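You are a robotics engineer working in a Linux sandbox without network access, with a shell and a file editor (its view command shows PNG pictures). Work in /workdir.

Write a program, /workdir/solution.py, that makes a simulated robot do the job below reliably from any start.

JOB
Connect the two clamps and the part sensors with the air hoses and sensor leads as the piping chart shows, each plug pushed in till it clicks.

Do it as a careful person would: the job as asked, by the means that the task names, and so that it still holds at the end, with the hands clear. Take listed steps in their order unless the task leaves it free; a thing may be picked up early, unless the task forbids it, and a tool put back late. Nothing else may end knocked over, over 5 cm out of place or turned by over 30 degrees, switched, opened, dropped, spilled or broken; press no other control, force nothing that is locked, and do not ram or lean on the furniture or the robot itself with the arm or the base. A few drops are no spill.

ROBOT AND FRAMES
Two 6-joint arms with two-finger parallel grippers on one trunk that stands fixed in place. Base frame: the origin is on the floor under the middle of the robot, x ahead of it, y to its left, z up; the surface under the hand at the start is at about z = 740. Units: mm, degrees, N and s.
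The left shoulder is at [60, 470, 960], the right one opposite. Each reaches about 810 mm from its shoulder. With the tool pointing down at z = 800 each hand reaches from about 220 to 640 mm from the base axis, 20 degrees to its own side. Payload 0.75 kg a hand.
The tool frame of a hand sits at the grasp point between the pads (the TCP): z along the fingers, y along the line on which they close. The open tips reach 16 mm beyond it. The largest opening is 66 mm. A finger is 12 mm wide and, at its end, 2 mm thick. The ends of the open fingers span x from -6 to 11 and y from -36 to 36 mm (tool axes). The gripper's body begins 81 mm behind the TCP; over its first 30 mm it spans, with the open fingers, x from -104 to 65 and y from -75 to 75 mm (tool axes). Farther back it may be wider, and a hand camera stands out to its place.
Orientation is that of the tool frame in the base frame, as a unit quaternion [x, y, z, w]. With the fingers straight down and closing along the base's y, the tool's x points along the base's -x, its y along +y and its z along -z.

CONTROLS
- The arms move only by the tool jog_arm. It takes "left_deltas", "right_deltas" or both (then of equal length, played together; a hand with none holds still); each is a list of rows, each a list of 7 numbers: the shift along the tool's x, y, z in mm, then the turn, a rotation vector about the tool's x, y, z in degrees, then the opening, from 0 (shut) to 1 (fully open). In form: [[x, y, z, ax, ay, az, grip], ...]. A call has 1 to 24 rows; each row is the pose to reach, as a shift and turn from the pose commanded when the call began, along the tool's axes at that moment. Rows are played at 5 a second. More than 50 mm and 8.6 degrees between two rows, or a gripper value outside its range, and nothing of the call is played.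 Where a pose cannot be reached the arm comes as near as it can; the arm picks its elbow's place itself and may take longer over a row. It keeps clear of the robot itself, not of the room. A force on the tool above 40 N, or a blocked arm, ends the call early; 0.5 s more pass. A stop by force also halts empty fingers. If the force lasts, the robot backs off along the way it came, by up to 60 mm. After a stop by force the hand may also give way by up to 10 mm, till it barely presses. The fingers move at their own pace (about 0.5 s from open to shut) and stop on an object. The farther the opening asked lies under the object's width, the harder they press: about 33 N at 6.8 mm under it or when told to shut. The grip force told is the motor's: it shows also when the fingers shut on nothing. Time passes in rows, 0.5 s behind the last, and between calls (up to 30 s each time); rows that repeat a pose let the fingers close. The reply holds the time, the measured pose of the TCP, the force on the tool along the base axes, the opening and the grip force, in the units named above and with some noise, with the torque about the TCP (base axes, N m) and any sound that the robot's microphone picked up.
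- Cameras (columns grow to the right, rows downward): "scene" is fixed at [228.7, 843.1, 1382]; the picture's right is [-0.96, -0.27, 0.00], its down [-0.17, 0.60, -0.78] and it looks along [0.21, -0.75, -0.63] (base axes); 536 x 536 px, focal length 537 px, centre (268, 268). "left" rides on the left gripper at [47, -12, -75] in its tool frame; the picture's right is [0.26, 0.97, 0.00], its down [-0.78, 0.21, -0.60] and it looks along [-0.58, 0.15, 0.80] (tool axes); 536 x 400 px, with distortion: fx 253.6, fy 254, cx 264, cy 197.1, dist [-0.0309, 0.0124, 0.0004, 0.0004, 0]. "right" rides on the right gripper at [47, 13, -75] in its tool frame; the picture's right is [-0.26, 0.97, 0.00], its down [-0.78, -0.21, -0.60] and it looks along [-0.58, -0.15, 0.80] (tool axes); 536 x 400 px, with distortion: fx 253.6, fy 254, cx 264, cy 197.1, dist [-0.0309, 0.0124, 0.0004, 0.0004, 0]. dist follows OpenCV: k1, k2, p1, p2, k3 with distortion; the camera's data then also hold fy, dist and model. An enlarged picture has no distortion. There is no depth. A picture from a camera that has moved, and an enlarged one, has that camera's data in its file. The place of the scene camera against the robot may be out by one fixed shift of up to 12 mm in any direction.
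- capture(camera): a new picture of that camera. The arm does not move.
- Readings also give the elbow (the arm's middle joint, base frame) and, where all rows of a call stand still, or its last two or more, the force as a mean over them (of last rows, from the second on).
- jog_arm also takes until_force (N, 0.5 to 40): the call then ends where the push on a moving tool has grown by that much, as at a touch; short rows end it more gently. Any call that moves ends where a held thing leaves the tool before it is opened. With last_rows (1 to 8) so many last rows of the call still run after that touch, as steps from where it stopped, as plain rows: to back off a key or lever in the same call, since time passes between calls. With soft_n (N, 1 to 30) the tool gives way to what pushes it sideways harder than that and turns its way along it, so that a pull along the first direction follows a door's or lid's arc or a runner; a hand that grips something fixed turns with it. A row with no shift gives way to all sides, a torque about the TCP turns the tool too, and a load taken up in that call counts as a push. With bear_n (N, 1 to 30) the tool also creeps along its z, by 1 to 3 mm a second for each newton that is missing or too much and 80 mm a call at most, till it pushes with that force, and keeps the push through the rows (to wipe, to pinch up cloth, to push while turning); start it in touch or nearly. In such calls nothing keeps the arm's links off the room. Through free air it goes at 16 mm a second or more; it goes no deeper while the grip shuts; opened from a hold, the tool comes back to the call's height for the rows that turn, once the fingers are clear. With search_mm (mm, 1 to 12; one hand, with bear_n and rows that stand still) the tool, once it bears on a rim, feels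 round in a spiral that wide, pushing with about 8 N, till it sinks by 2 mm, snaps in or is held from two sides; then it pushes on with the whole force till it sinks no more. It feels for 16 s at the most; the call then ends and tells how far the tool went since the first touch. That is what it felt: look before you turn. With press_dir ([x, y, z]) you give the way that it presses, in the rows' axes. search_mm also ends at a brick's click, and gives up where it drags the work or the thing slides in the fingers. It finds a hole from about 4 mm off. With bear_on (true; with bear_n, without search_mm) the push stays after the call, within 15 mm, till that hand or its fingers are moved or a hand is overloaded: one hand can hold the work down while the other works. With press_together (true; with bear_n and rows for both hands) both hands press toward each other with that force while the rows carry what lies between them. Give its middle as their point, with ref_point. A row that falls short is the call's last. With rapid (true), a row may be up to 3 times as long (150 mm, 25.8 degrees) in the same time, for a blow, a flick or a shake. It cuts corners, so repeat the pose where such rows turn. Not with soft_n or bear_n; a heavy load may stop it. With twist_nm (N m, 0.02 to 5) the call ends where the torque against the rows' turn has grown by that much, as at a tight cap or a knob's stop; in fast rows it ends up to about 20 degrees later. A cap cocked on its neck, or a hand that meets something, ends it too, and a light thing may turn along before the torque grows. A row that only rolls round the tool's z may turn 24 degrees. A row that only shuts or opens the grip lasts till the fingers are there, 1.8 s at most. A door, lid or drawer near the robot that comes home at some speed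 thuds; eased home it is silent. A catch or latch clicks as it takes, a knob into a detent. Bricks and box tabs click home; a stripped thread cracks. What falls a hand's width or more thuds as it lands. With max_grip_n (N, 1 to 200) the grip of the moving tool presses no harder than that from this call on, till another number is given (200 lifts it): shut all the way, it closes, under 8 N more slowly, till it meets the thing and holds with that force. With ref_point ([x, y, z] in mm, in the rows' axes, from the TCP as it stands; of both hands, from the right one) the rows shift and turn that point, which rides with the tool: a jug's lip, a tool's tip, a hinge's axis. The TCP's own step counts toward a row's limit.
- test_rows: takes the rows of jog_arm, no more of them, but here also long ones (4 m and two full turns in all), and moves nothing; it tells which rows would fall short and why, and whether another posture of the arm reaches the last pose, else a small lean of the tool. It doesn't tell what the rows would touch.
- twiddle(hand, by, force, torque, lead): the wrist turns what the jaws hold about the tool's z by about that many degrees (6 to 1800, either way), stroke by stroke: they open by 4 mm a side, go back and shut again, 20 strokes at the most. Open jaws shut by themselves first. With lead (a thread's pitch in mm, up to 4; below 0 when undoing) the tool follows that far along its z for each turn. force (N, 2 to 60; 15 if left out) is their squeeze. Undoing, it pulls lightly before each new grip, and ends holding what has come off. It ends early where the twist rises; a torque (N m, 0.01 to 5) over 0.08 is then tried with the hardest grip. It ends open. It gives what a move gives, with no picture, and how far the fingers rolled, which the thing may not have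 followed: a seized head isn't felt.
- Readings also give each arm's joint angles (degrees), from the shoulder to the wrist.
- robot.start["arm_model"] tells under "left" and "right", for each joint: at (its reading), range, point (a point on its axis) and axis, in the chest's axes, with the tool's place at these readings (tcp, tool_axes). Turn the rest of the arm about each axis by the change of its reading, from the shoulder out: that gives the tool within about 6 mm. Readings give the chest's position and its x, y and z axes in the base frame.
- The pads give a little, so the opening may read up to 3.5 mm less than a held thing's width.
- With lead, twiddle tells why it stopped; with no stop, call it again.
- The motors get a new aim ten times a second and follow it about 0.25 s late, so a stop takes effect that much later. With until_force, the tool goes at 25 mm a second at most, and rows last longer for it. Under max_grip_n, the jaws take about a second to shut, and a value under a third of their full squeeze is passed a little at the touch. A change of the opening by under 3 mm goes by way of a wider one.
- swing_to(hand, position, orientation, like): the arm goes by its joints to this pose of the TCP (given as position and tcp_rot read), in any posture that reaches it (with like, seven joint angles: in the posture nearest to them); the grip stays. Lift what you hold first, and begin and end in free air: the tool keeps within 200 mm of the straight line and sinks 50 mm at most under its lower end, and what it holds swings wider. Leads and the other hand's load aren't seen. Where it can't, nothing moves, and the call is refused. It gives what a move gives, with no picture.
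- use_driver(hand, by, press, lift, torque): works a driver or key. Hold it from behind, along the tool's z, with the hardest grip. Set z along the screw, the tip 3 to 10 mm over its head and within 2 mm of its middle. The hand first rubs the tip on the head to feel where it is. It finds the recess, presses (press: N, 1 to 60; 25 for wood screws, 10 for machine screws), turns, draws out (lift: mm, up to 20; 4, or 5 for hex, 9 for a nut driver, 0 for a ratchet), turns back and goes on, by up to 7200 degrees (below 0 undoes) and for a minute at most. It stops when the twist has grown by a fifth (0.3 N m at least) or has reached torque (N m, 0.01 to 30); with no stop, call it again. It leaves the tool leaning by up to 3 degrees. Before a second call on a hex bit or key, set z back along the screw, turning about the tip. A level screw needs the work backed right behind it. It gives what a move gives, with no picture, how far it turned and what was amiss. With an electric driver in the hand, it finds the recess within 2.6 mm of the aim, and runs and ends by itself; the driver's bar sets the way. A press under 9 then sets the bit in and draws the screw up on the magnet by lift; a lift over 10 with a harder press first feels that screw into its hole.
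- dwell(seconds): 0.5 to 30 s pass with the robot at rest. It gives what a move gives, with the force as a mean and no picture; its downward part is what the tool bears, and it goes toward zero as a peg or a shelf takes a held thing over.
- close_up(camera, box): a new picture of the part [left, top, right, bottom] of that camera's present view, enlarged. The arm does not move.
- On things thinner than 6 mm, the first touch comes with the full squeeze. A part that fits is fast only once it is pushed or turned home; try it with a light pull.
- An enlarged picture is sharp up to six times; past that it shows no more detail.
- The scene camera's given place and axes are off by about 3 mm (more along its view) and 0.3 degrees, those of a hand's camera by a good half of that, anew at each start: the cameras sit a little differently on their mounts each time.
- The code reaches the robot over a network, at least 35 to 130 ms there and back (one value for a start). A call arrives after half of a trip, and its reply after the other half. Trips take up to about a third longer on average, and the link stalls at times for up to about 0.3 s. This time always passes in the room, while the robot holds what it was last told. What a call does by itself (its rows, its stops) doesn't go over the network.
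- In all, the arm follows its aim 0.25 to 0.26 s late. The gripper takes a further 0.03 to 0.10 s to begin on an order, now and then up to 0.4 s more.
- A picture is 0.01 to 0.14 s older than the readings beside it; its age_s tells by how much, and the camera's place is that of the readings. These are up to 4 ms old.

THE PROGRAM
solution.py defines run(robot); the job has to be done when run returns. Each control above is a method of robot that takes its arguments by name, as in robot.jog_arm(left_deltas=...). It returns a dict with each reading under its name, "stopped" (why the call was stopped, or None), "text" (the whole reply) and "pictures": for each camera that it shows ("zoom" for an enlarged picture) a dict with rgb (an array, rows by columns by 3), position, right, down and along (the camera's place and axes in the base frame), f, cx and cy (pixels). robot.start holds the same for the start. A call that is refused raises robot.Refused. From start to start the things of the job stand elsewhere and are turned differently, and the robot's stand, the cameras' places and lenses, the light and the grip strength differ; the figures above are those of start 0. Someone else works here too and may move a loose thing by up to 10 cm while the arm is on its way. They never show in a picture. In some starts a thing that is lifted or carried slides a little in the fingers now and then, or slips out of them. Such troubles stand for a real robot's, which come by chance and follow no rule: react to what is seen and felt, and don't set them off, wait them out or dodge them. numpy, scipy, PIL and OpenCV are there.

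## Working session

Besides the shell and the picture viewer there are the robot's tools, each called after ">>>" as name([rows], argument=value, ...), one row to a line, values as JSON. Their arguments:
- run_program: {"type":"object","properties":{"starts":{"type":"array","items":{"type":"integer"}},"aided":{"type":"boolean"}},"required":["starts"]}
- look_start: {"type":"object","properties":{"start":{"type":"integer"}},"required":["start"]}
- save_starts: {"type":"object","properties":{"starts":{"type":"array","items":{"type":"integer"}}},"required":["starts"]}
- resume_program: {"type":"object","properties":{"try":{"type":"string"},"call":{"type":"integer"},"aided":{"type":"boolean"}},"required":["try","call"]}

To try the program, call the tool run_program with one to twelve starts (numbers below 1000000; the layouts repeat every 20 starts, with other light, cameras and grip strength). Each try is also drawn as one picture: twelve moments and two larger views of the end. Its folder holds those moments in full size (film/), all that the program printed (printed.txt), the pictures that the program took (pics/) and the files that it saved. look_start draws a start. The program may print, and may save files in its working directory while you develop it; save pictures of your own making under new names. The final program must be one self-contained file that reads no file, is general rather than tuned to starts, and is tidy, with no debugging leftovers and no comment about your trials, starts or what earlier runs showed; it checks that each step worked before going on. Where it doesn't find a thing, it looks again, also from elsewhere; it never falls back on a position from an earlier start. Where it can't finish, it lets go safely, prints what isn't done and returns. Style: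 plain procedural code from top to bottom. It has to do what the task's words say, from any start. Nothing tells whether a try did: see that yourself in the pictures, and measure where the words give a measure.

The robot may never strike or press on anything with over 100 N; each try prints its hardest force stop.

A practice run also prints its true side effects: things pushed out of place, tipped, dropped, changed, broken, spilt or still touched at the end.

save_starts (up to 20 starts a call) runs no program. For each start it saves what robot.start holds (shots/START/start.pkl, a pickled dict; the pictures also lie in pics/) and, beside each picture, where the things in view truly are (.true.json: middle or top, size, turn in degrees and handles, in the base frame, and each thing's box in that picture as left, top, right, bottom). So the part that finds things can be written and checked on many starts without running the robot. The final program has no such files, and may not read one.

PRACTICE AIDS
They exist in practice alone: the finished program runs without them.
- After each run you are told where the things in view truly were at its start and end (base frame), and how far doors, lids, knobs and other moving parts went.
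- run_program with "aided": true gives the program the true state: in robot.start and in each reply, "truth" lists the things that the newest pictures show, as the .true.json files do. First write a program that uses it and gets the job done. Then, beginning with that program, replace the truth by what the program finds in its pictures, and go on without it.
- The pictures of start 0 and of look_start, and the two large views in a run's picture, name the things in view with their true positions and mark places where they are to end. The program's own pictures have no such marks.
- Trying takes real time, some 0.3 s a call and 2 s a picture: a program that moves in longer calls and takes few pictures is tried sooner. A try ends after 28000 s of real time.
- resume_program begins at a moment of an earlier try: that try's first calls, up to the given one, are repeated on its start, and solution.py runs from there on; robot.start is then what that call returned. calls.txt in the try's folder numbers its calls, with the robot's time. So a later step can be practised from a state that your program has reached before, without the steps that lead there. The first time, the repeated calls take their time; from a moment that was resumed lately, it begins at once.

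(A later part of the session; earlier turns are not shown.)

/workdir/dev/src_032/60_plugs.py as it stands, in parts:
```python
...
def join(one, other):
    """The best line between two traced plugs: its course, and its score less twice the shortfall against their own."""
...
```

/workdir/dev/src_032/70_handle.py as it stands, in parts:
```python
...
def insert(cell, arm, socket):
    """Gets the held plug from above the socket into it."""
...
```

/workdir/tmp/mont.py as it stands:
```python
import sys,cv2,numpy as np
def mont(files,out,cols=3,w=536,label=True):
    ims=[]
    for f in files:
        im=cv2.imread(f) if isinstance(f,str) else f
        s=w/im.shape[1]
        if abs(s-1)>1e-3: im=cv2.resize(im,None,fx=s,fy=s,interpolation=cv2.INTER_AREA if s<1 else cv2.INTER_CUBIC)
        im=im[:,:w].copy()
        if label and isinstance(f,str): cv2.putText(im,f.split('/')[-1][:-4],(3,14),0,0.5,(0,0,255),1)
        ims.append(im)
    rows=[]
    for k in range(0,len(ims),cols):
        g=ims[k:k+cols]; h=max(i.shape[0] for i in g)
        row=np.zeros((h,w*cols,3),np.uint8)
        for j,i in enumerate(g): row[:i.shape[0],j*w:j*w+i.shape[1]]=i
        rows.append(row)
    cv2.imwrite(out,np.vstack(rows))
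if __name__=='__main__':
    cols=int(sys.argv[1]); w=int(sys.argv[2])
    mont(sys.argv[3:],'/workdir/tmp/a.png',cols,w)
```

View /workdir/tmp/e1.png

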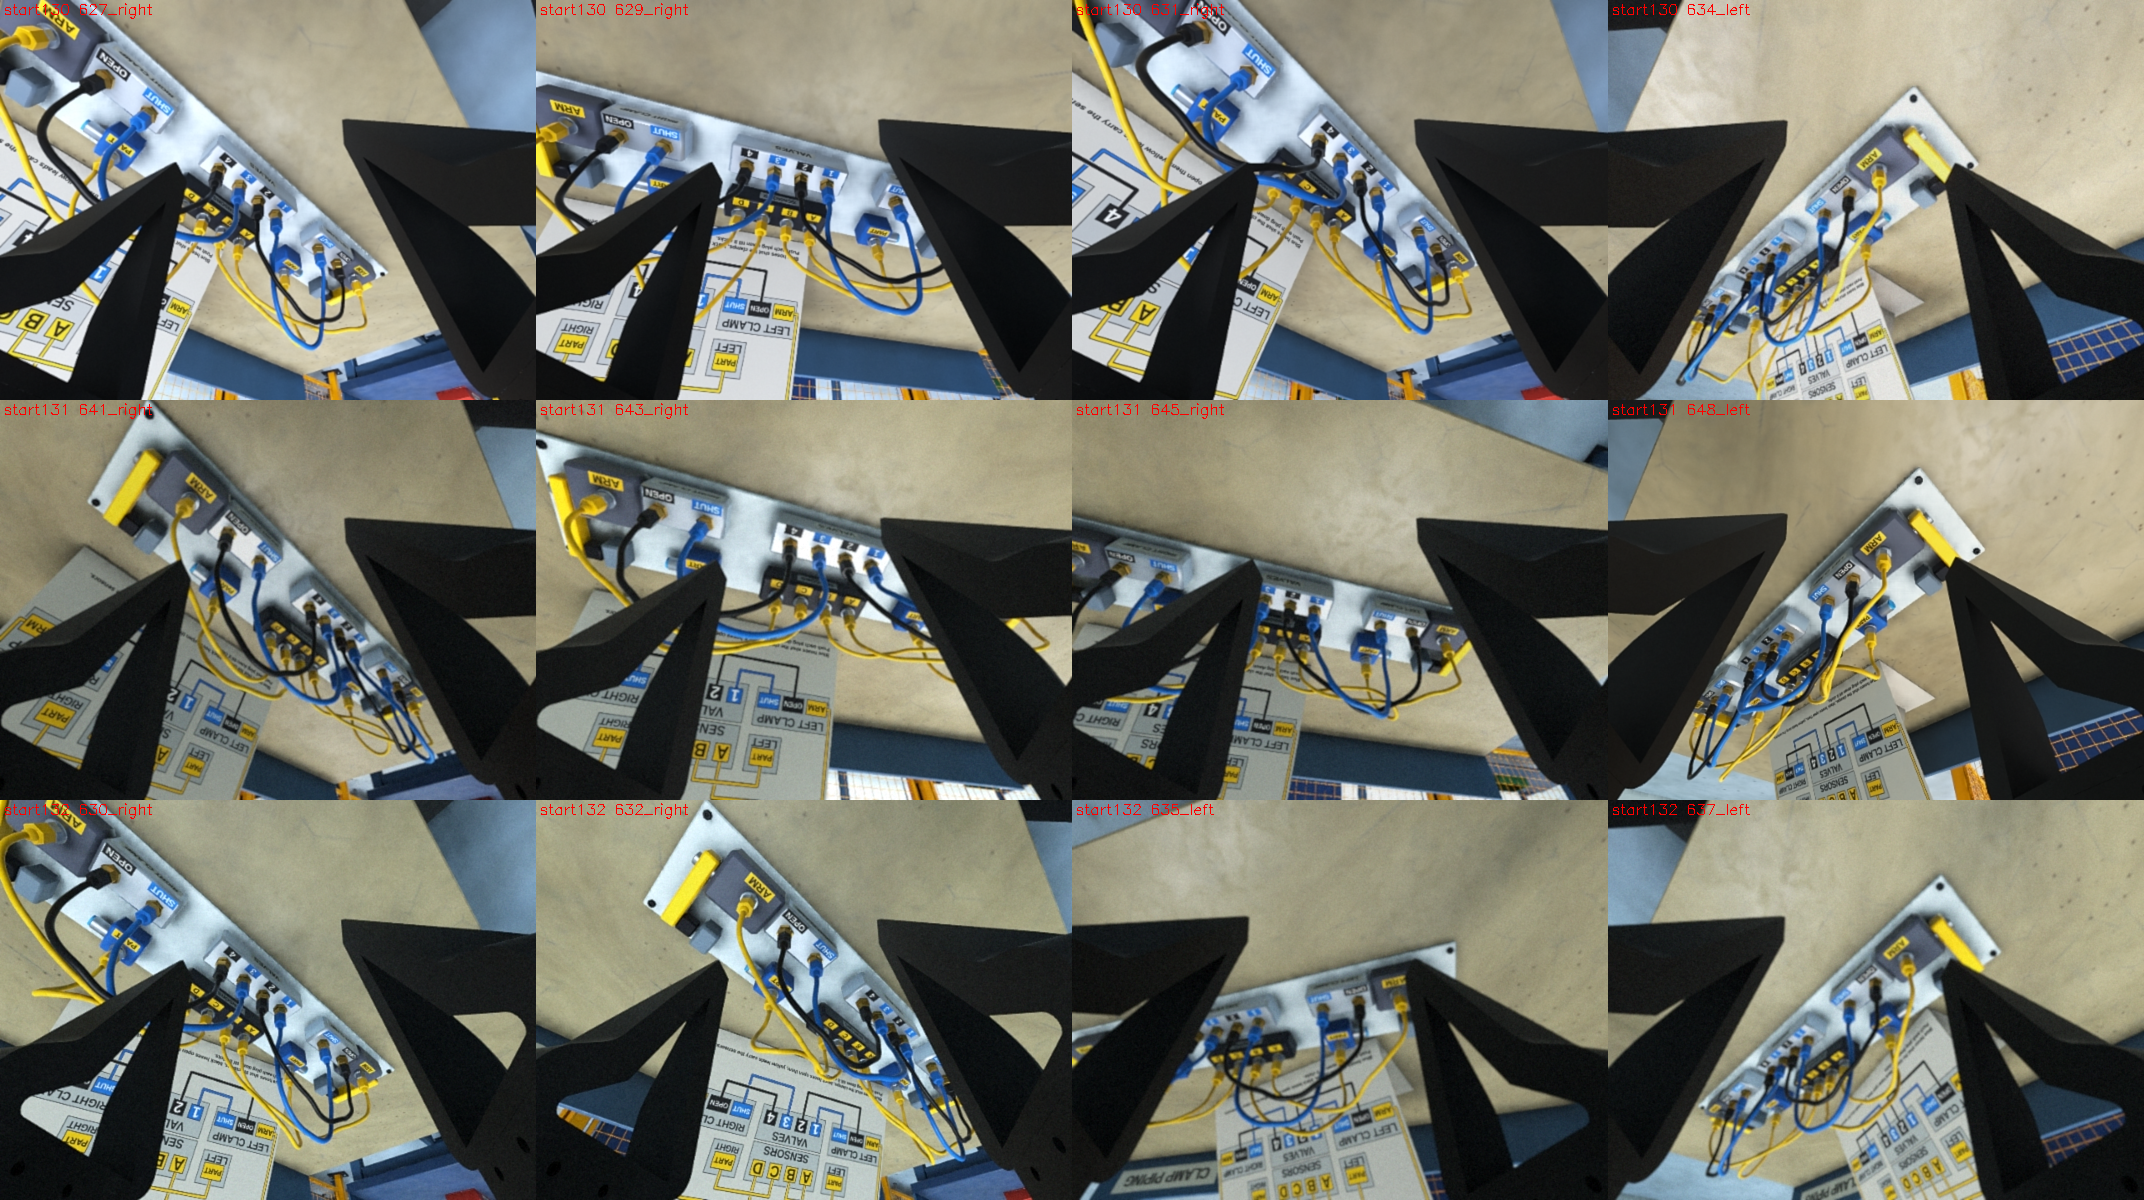

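View /workdir/tmp/e2.png

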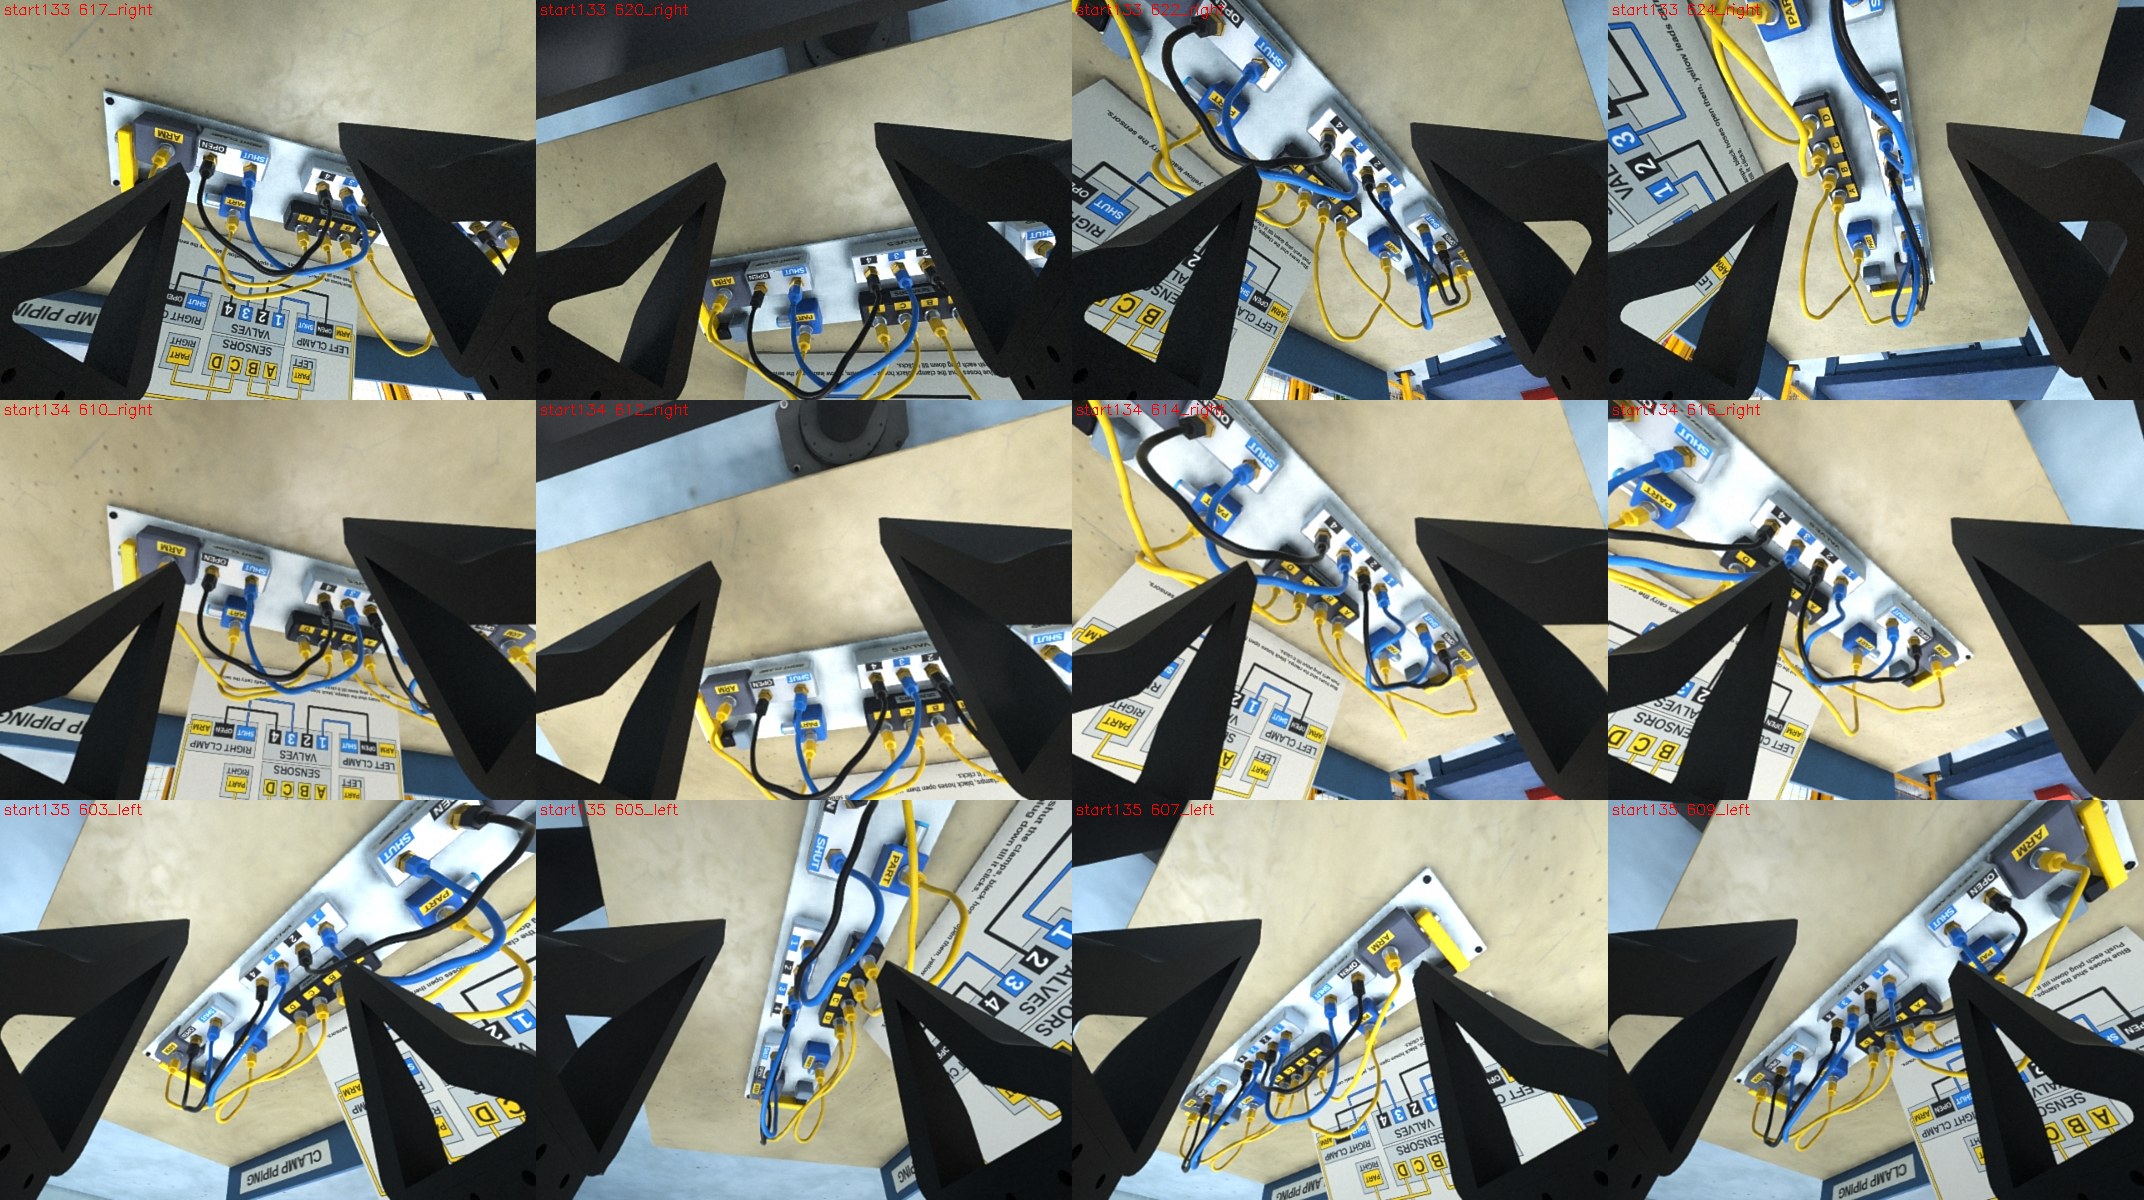

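View /workdir/tmp/e3.png

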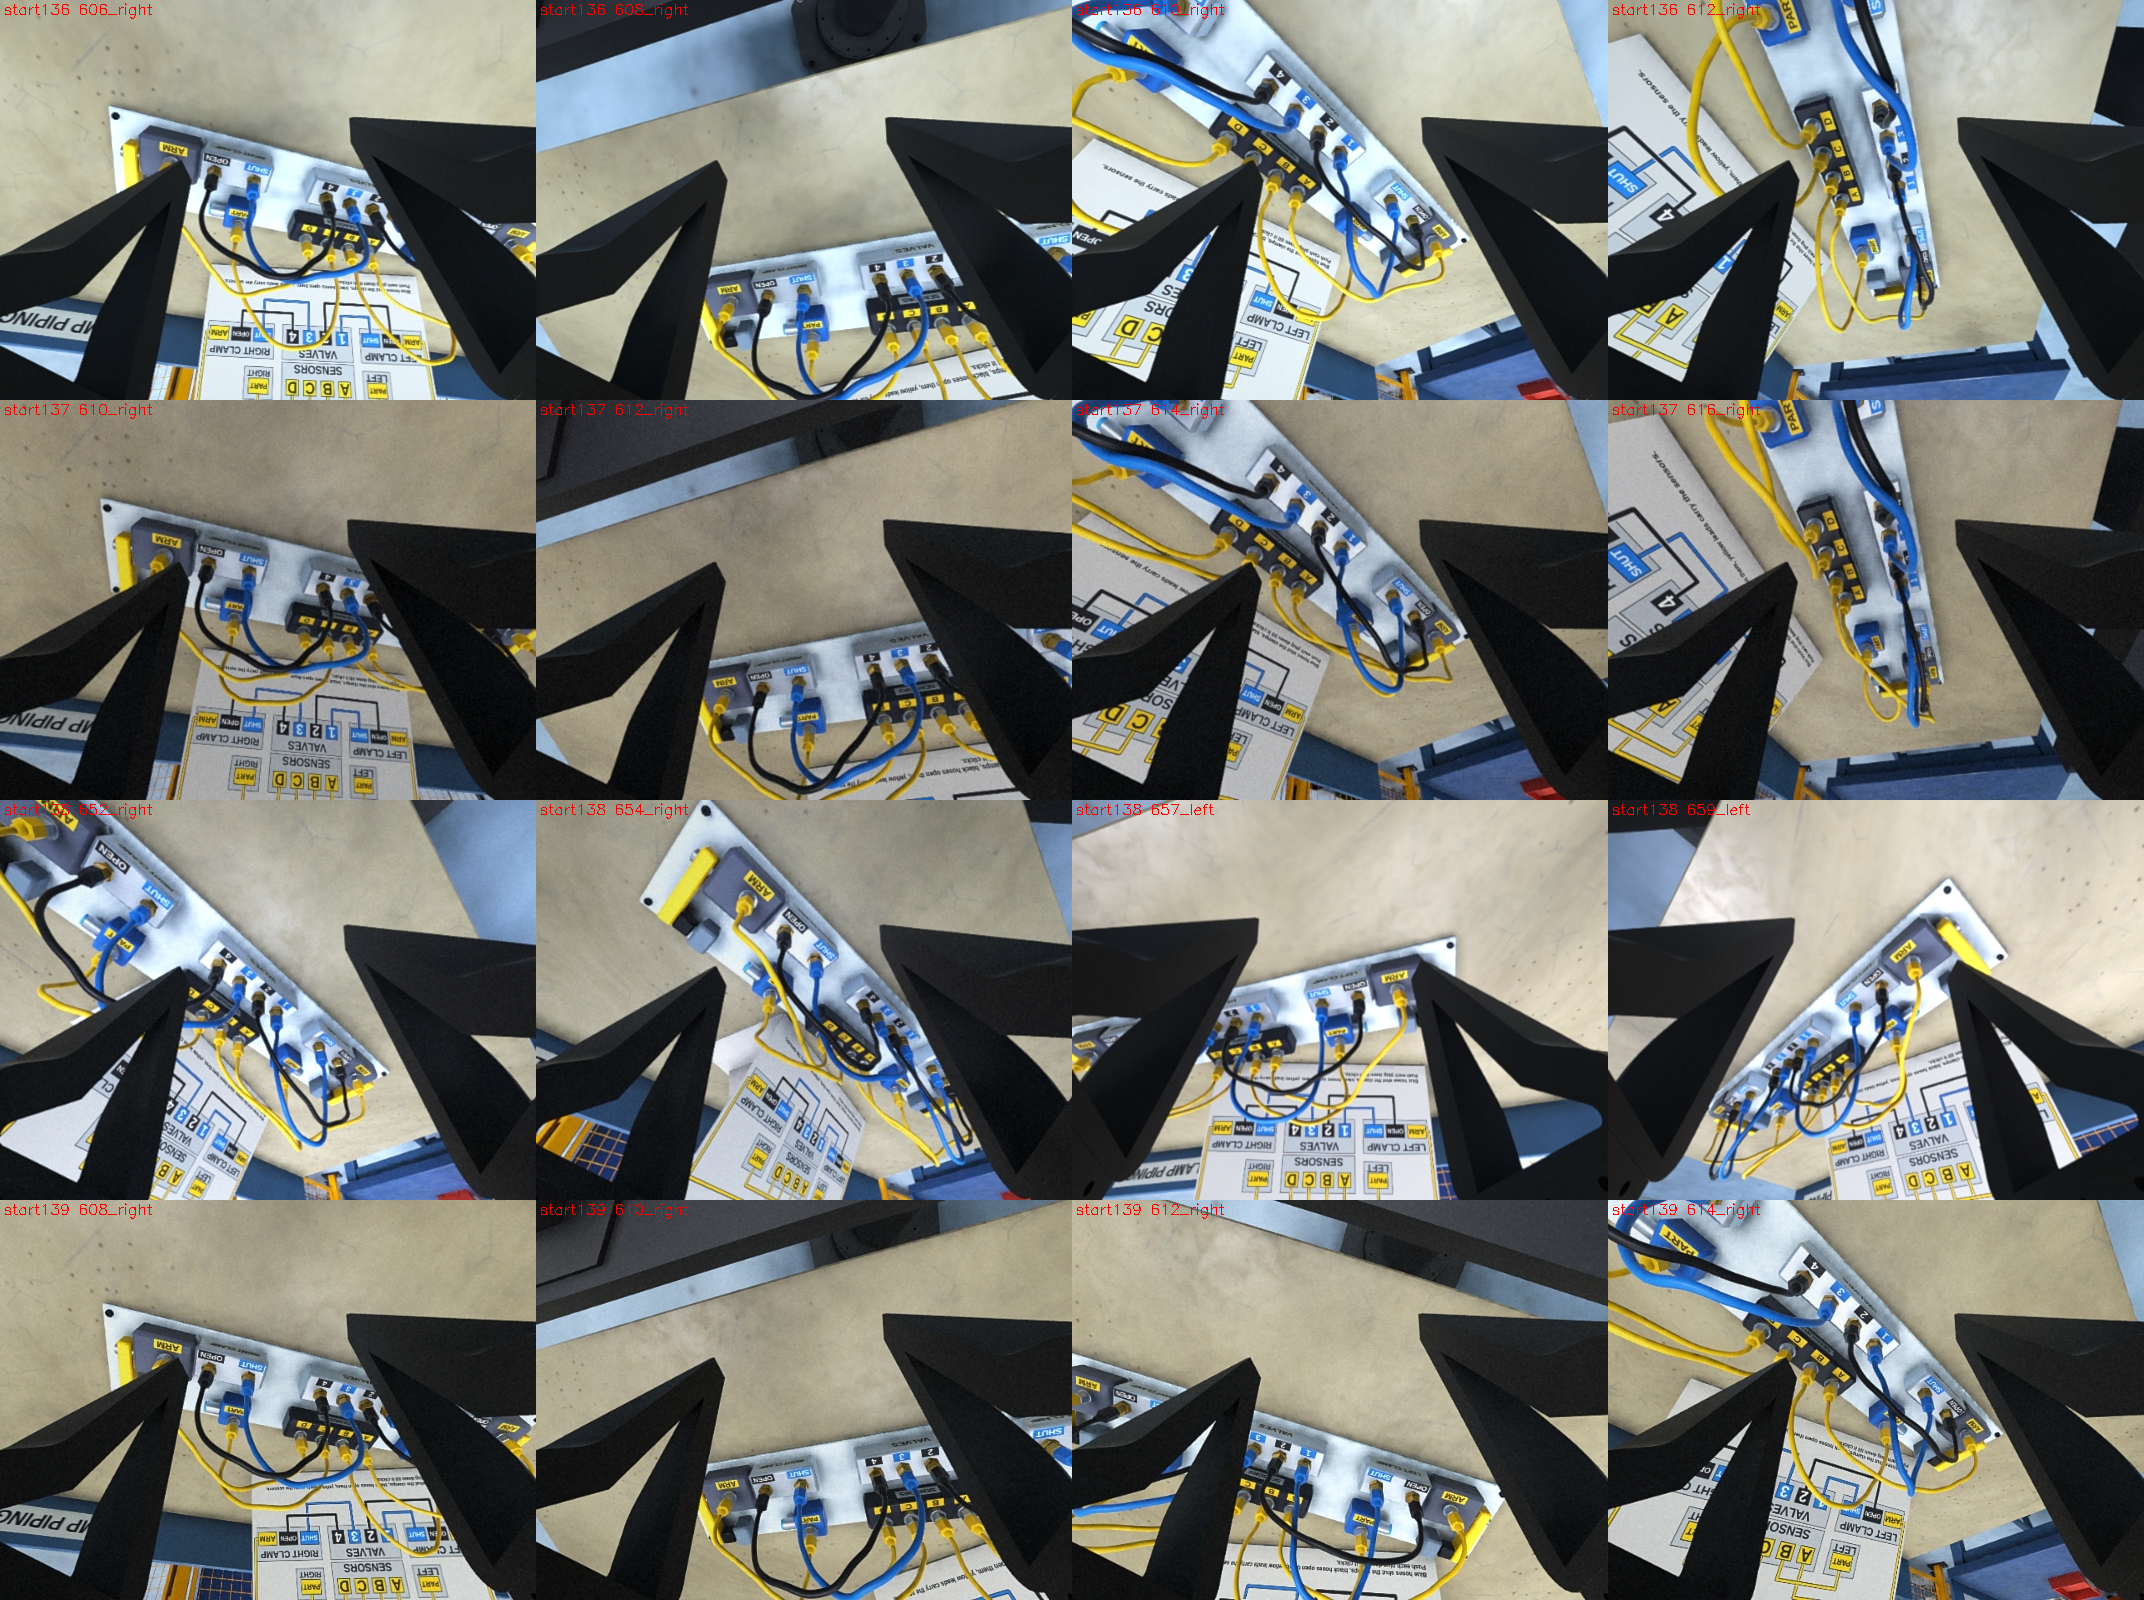

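```bash
cd /workdir; ls runs/033_start131/film; python3 -c "
import cv2,glob
for f in sorted(glob.glob('runs/033_start131/film/*'))+['runs/033_start131/film.png']: print(f,cv2.imread(f).shape)"; head -5 runs/033_start131/calls.txt | cut -c1-200; grep -n -i "stop\|left the tool\|thud" runs/033_start13[138]/calls.txt | cut -c1-220 | head -20
```

```text
00_0s.png
01_44s.png
02_91s.png
03_134s.png
04_195s.png
05_279s.png
06_346s.png
07_477s.png
08_659s.png
09_816s.png
10_953s.png
11_1066s.png
runs/033_start131/film/00_0s.png (400, 640, 3)
runs/033_start131/film/01_44s.png (400, 640, 3)
runs/033_start131/film/02_91s.png (400, 640, 3)
runs/033_start131/film/03_134s.png (400, 640, 3)
runs/033_start131/film/04_195s.png (400, 640, 3)
runs/033_start131/film/05_279s.png (400, 640, 3)
runs/033_start131/film/06_346s.png (400, 640, 3)
runs/033_start131/film/07_477s.png (400, 640, 3)
runs/033_start131/film/08_659s.png (400, 640, 3)
runs/033_start131/film/09_816s.png (400, 640, 3)
runs/033_start131/film/10_953s.png (400, 640, 3)
runs/033_start131/film/11_1066s.png (400, 640, 3)
runs/033_start131/film.png (1000, 1280, 3)
1 0.8 s swing_to
2 3.5 s jog_arm
3 4.3 s swing_to
4 9.2 s jog_arm
5 9.3 s capture
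```

View /workdir/runs/033_start131/film.png

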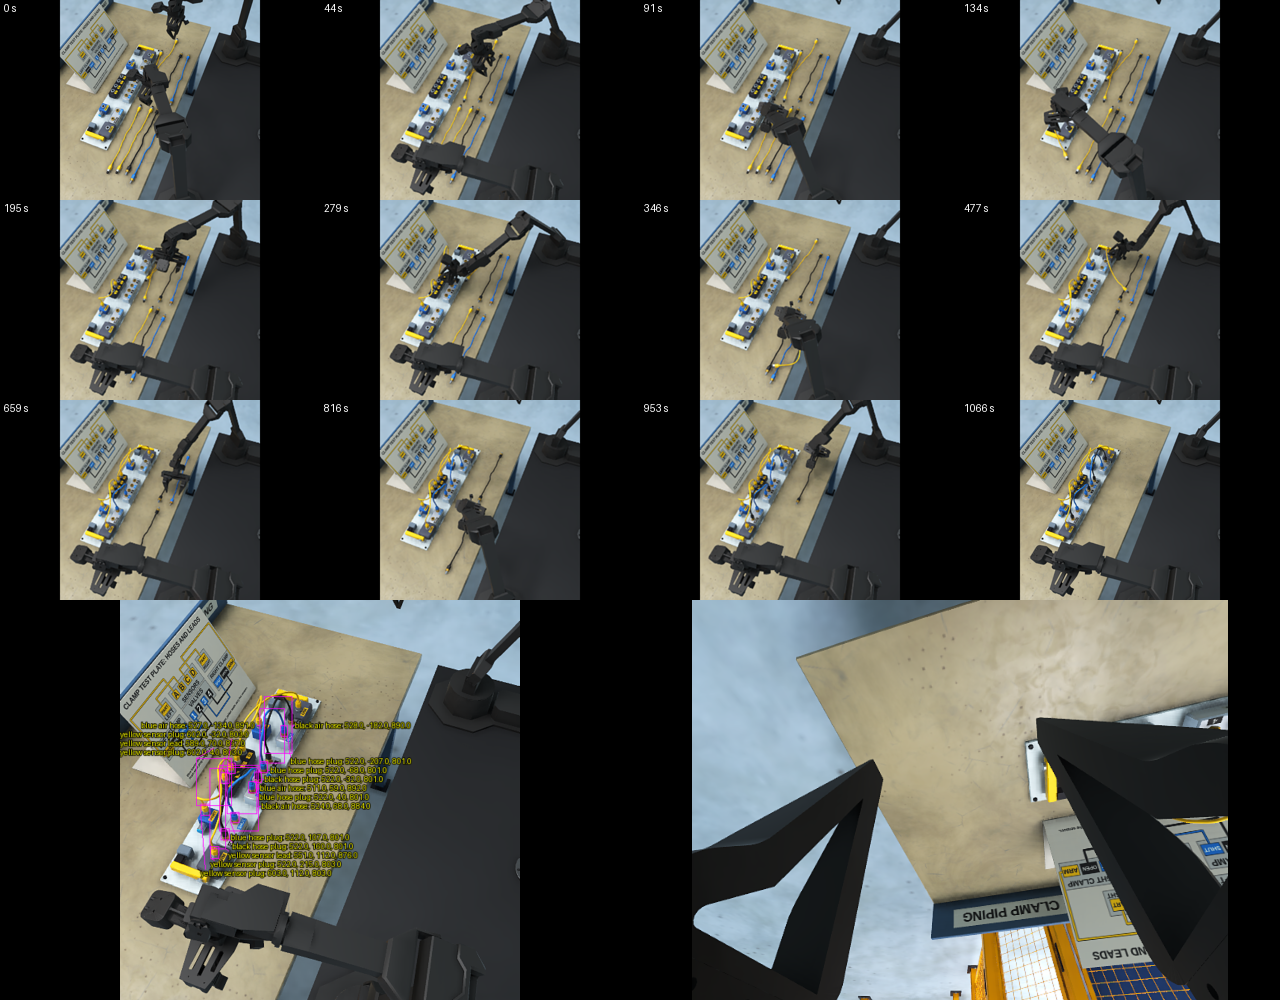

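```bash
cd /workdir; python3 - <<'E'
import cv2,glob,sys,re
sys.path.insert(0,'tmp')
from mont import mont
ims=[]
for r in sorted(glob.glob('runs/03[23]_start1[23]?')):
    fs=sorted(glob.glob(r+'/film/*.png')); ts=[int(re.search(r'_(\d+)s',f.split('/')[-1]).group(1)) for f in fs]
    k=min(range(12),key=lambda i:abs(ts[i]-345))
    im=cv2.imread(fs[k])[20:380,140:440]; im=cv2.resize(im,None,fx=1.4,fy=1.4,interpolation=cv2.INTER_CUBIC)
    cv2.putText(im,r[-3:]+f' {ts[k]}s',(3,16),0,0.6,(0,0,255),2); ims.append(im)
mont(ims,'tmp/a.png',5,420)
E
```

```text
(no output)
```

View /workdir/tmp/a.png

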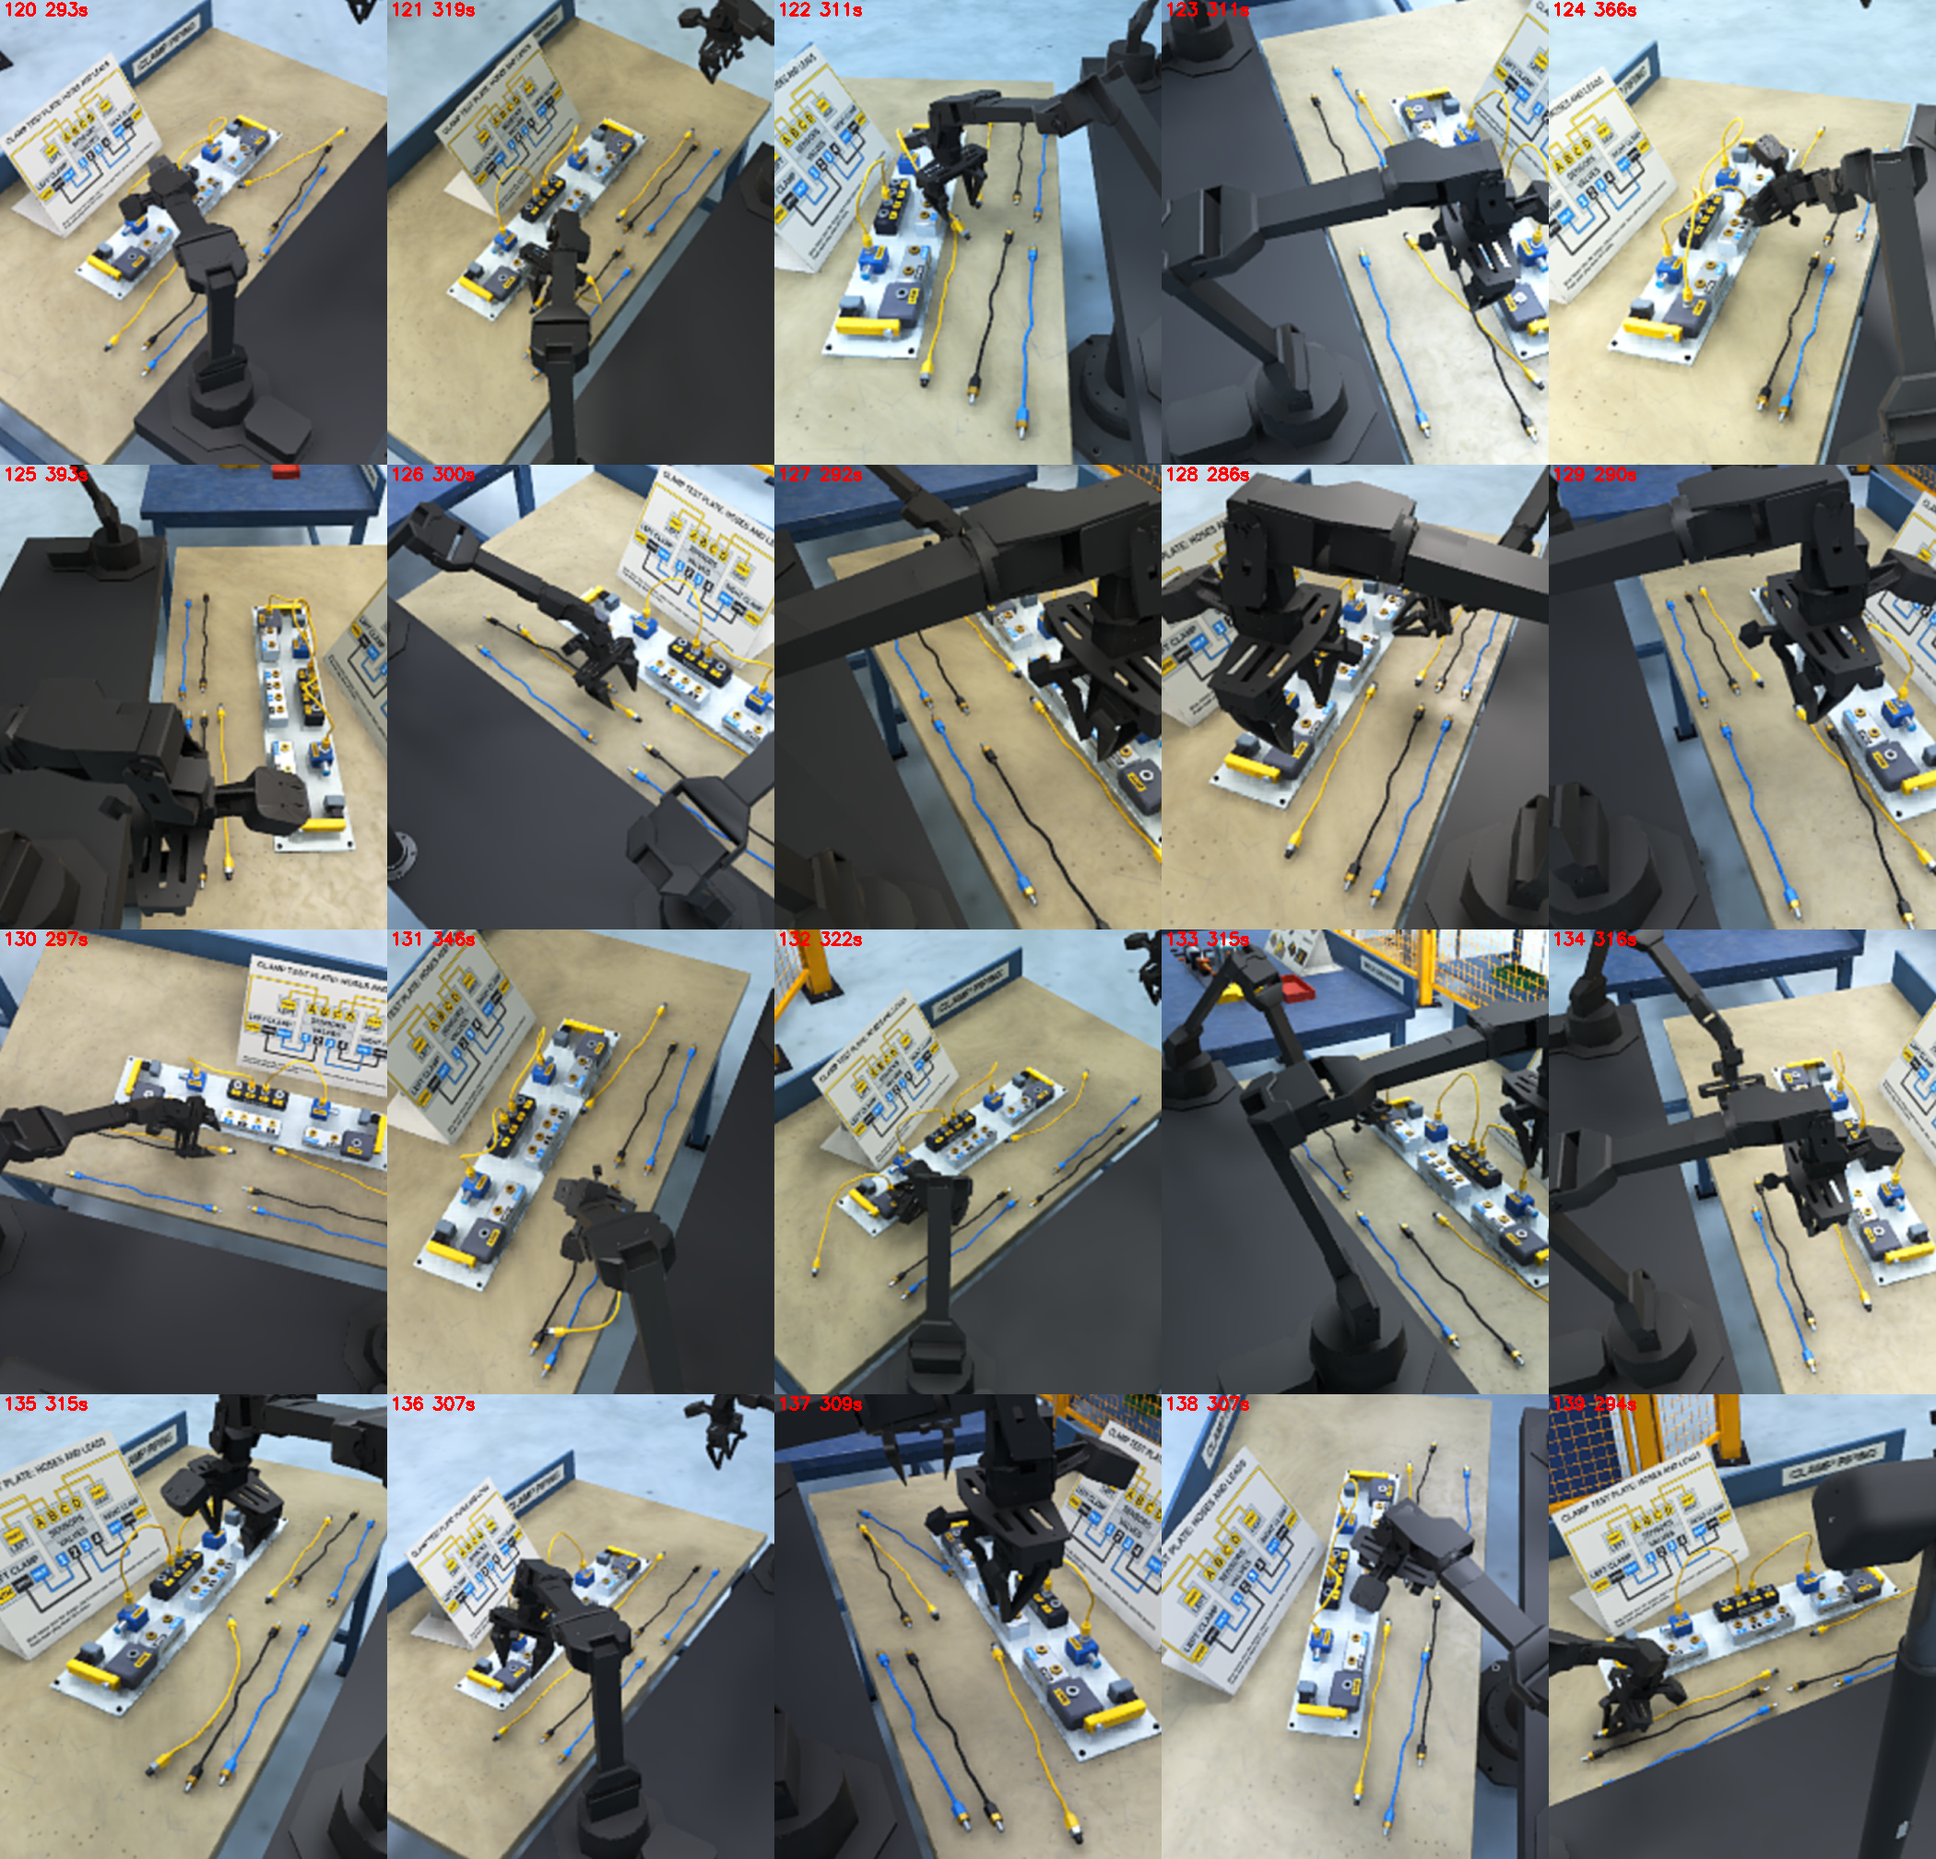

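```bash
cd /workdir; python3 - <<'E'
import glob,json,os
for r,(a,b) in (('033_start138',(290,420)),('033_start133',(770,900))):
    calls=[l.split() for l in open(f'runs/{r}/calls.txt')]
    print(r,len(calls),len(glob.glob(f'runs/{r}/pics/*.png')))
    print(' '.join(f"{c[0]}:{c[1]}:{c[3][:4]}" for c in calls if a<float(c[1])<b and c[3] in('capture','close_up')))
E
ls runs/033_start138/pics | grep png | sed -n '45,85p' | tr '\n' ' '; echo; ls runs/033_start133/pics | grep png | tail -32 | tr '\n' ' '; cat tmp/pv.py
```

```text
033_start138 609 133
161:294.1:capt 163:296.2:capt 166:309.7:clos 173:318.3:clos 175:323.9:clos 178:326.1:clos 191:346.0:capt 194:353.9:capt 196:358.2:clos 203:366.6:clos 208:374.2:capt 210:376.2:capt 212:380.6:clos 219:388.9:clos 223:397.3:clos 226:399.5:clos 231:403.3:clos
033_start133 573 126
469:771.2:clos 472:773.6:clos 488:797.5:capt 490:799.6:capt 492:802.6:capt 495:816.3:clos 505:828.3:clos 509:835.5:clos 512:837.9:clos 527:857.5:capt 529:861.5:capt 531:868.2:clos 535:875.1:capt 537:877.5:capt 539:881.9:clos 546:890.9:clos 550:897.7:clos
192_left.png 196_zoom.png 203_zoom.png 206_zoom.png 209_zoom.png 223_left.png 226_left.png 228_zoom.png 236_zoom.png 241_left.png 243_left.png 245_zoom.png 253_zoom.png 257_zoom.png 260_zoom.png 266_zoom.png 280_right.png 282_right.png 284_right.png 287_zoom.png 295_zoom.png 301_zoom.png 304_zoom.png 320_right.png 322_right.png 325_zoom.png 332_zoom.png 336_zoom.png 339_zoom.png 356_left.png 358_left.png 360_left.png 362_zoom.png 374_zoom.png 379_zoom.png 383_zoom.png 395_right.png 397_right.png 399_zoom.png 407_zoom.png 409_zoom.png 
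466_left.png 470_zoom.png 477_zoom.png 481_zoom.png 484_zoom.png 500_left.png 502_left.png 504_zoom.png 506_zoom.png 513_zoom.png 517_zoom.png 520_zoom.png 537_right.png 539_right.png 541_right.png 544_zoom.png 555_zoom.png 559_zoom.png 562_zoom.png 577_right.png 579_right.png 581_zoom.png 586_right.png 588_right.png 590_zoom.png 597_zoom.png 601_zoom.png 604_zoom.png 617_right.png 620_right.png 622_right.png 624_right.png import sys,glob,cv2
sys.path.insert(0,'/workdir/tmp')
from mont import mont
cols=int(sys.argv[1]); w=int(sys.argv[2]); ims=[]
for a in sys.argv[3:]:
    r,ns=a.split(':')
    for n in ns.split(','):
        f=glob.glob(f'/workdir/runs/{r}/pics/{int(n):03d}_*.png')[0]
        im=cv2.imread(f); cv2.putText(im,r[4:]+' '+f.split('/')[-1][:-4],(3,14),0,0.5,(0,0,255),1); ims.append(im)
mont(ims,'/workdir/tmp/a.png',cols,w)
```

```bash
cd /workdir; python3 tmp/pv.py 4 480 033_start138:223,226,228,236,241,243,245,253 033_start133:577,579,581,586
```

```text
(no output)
```

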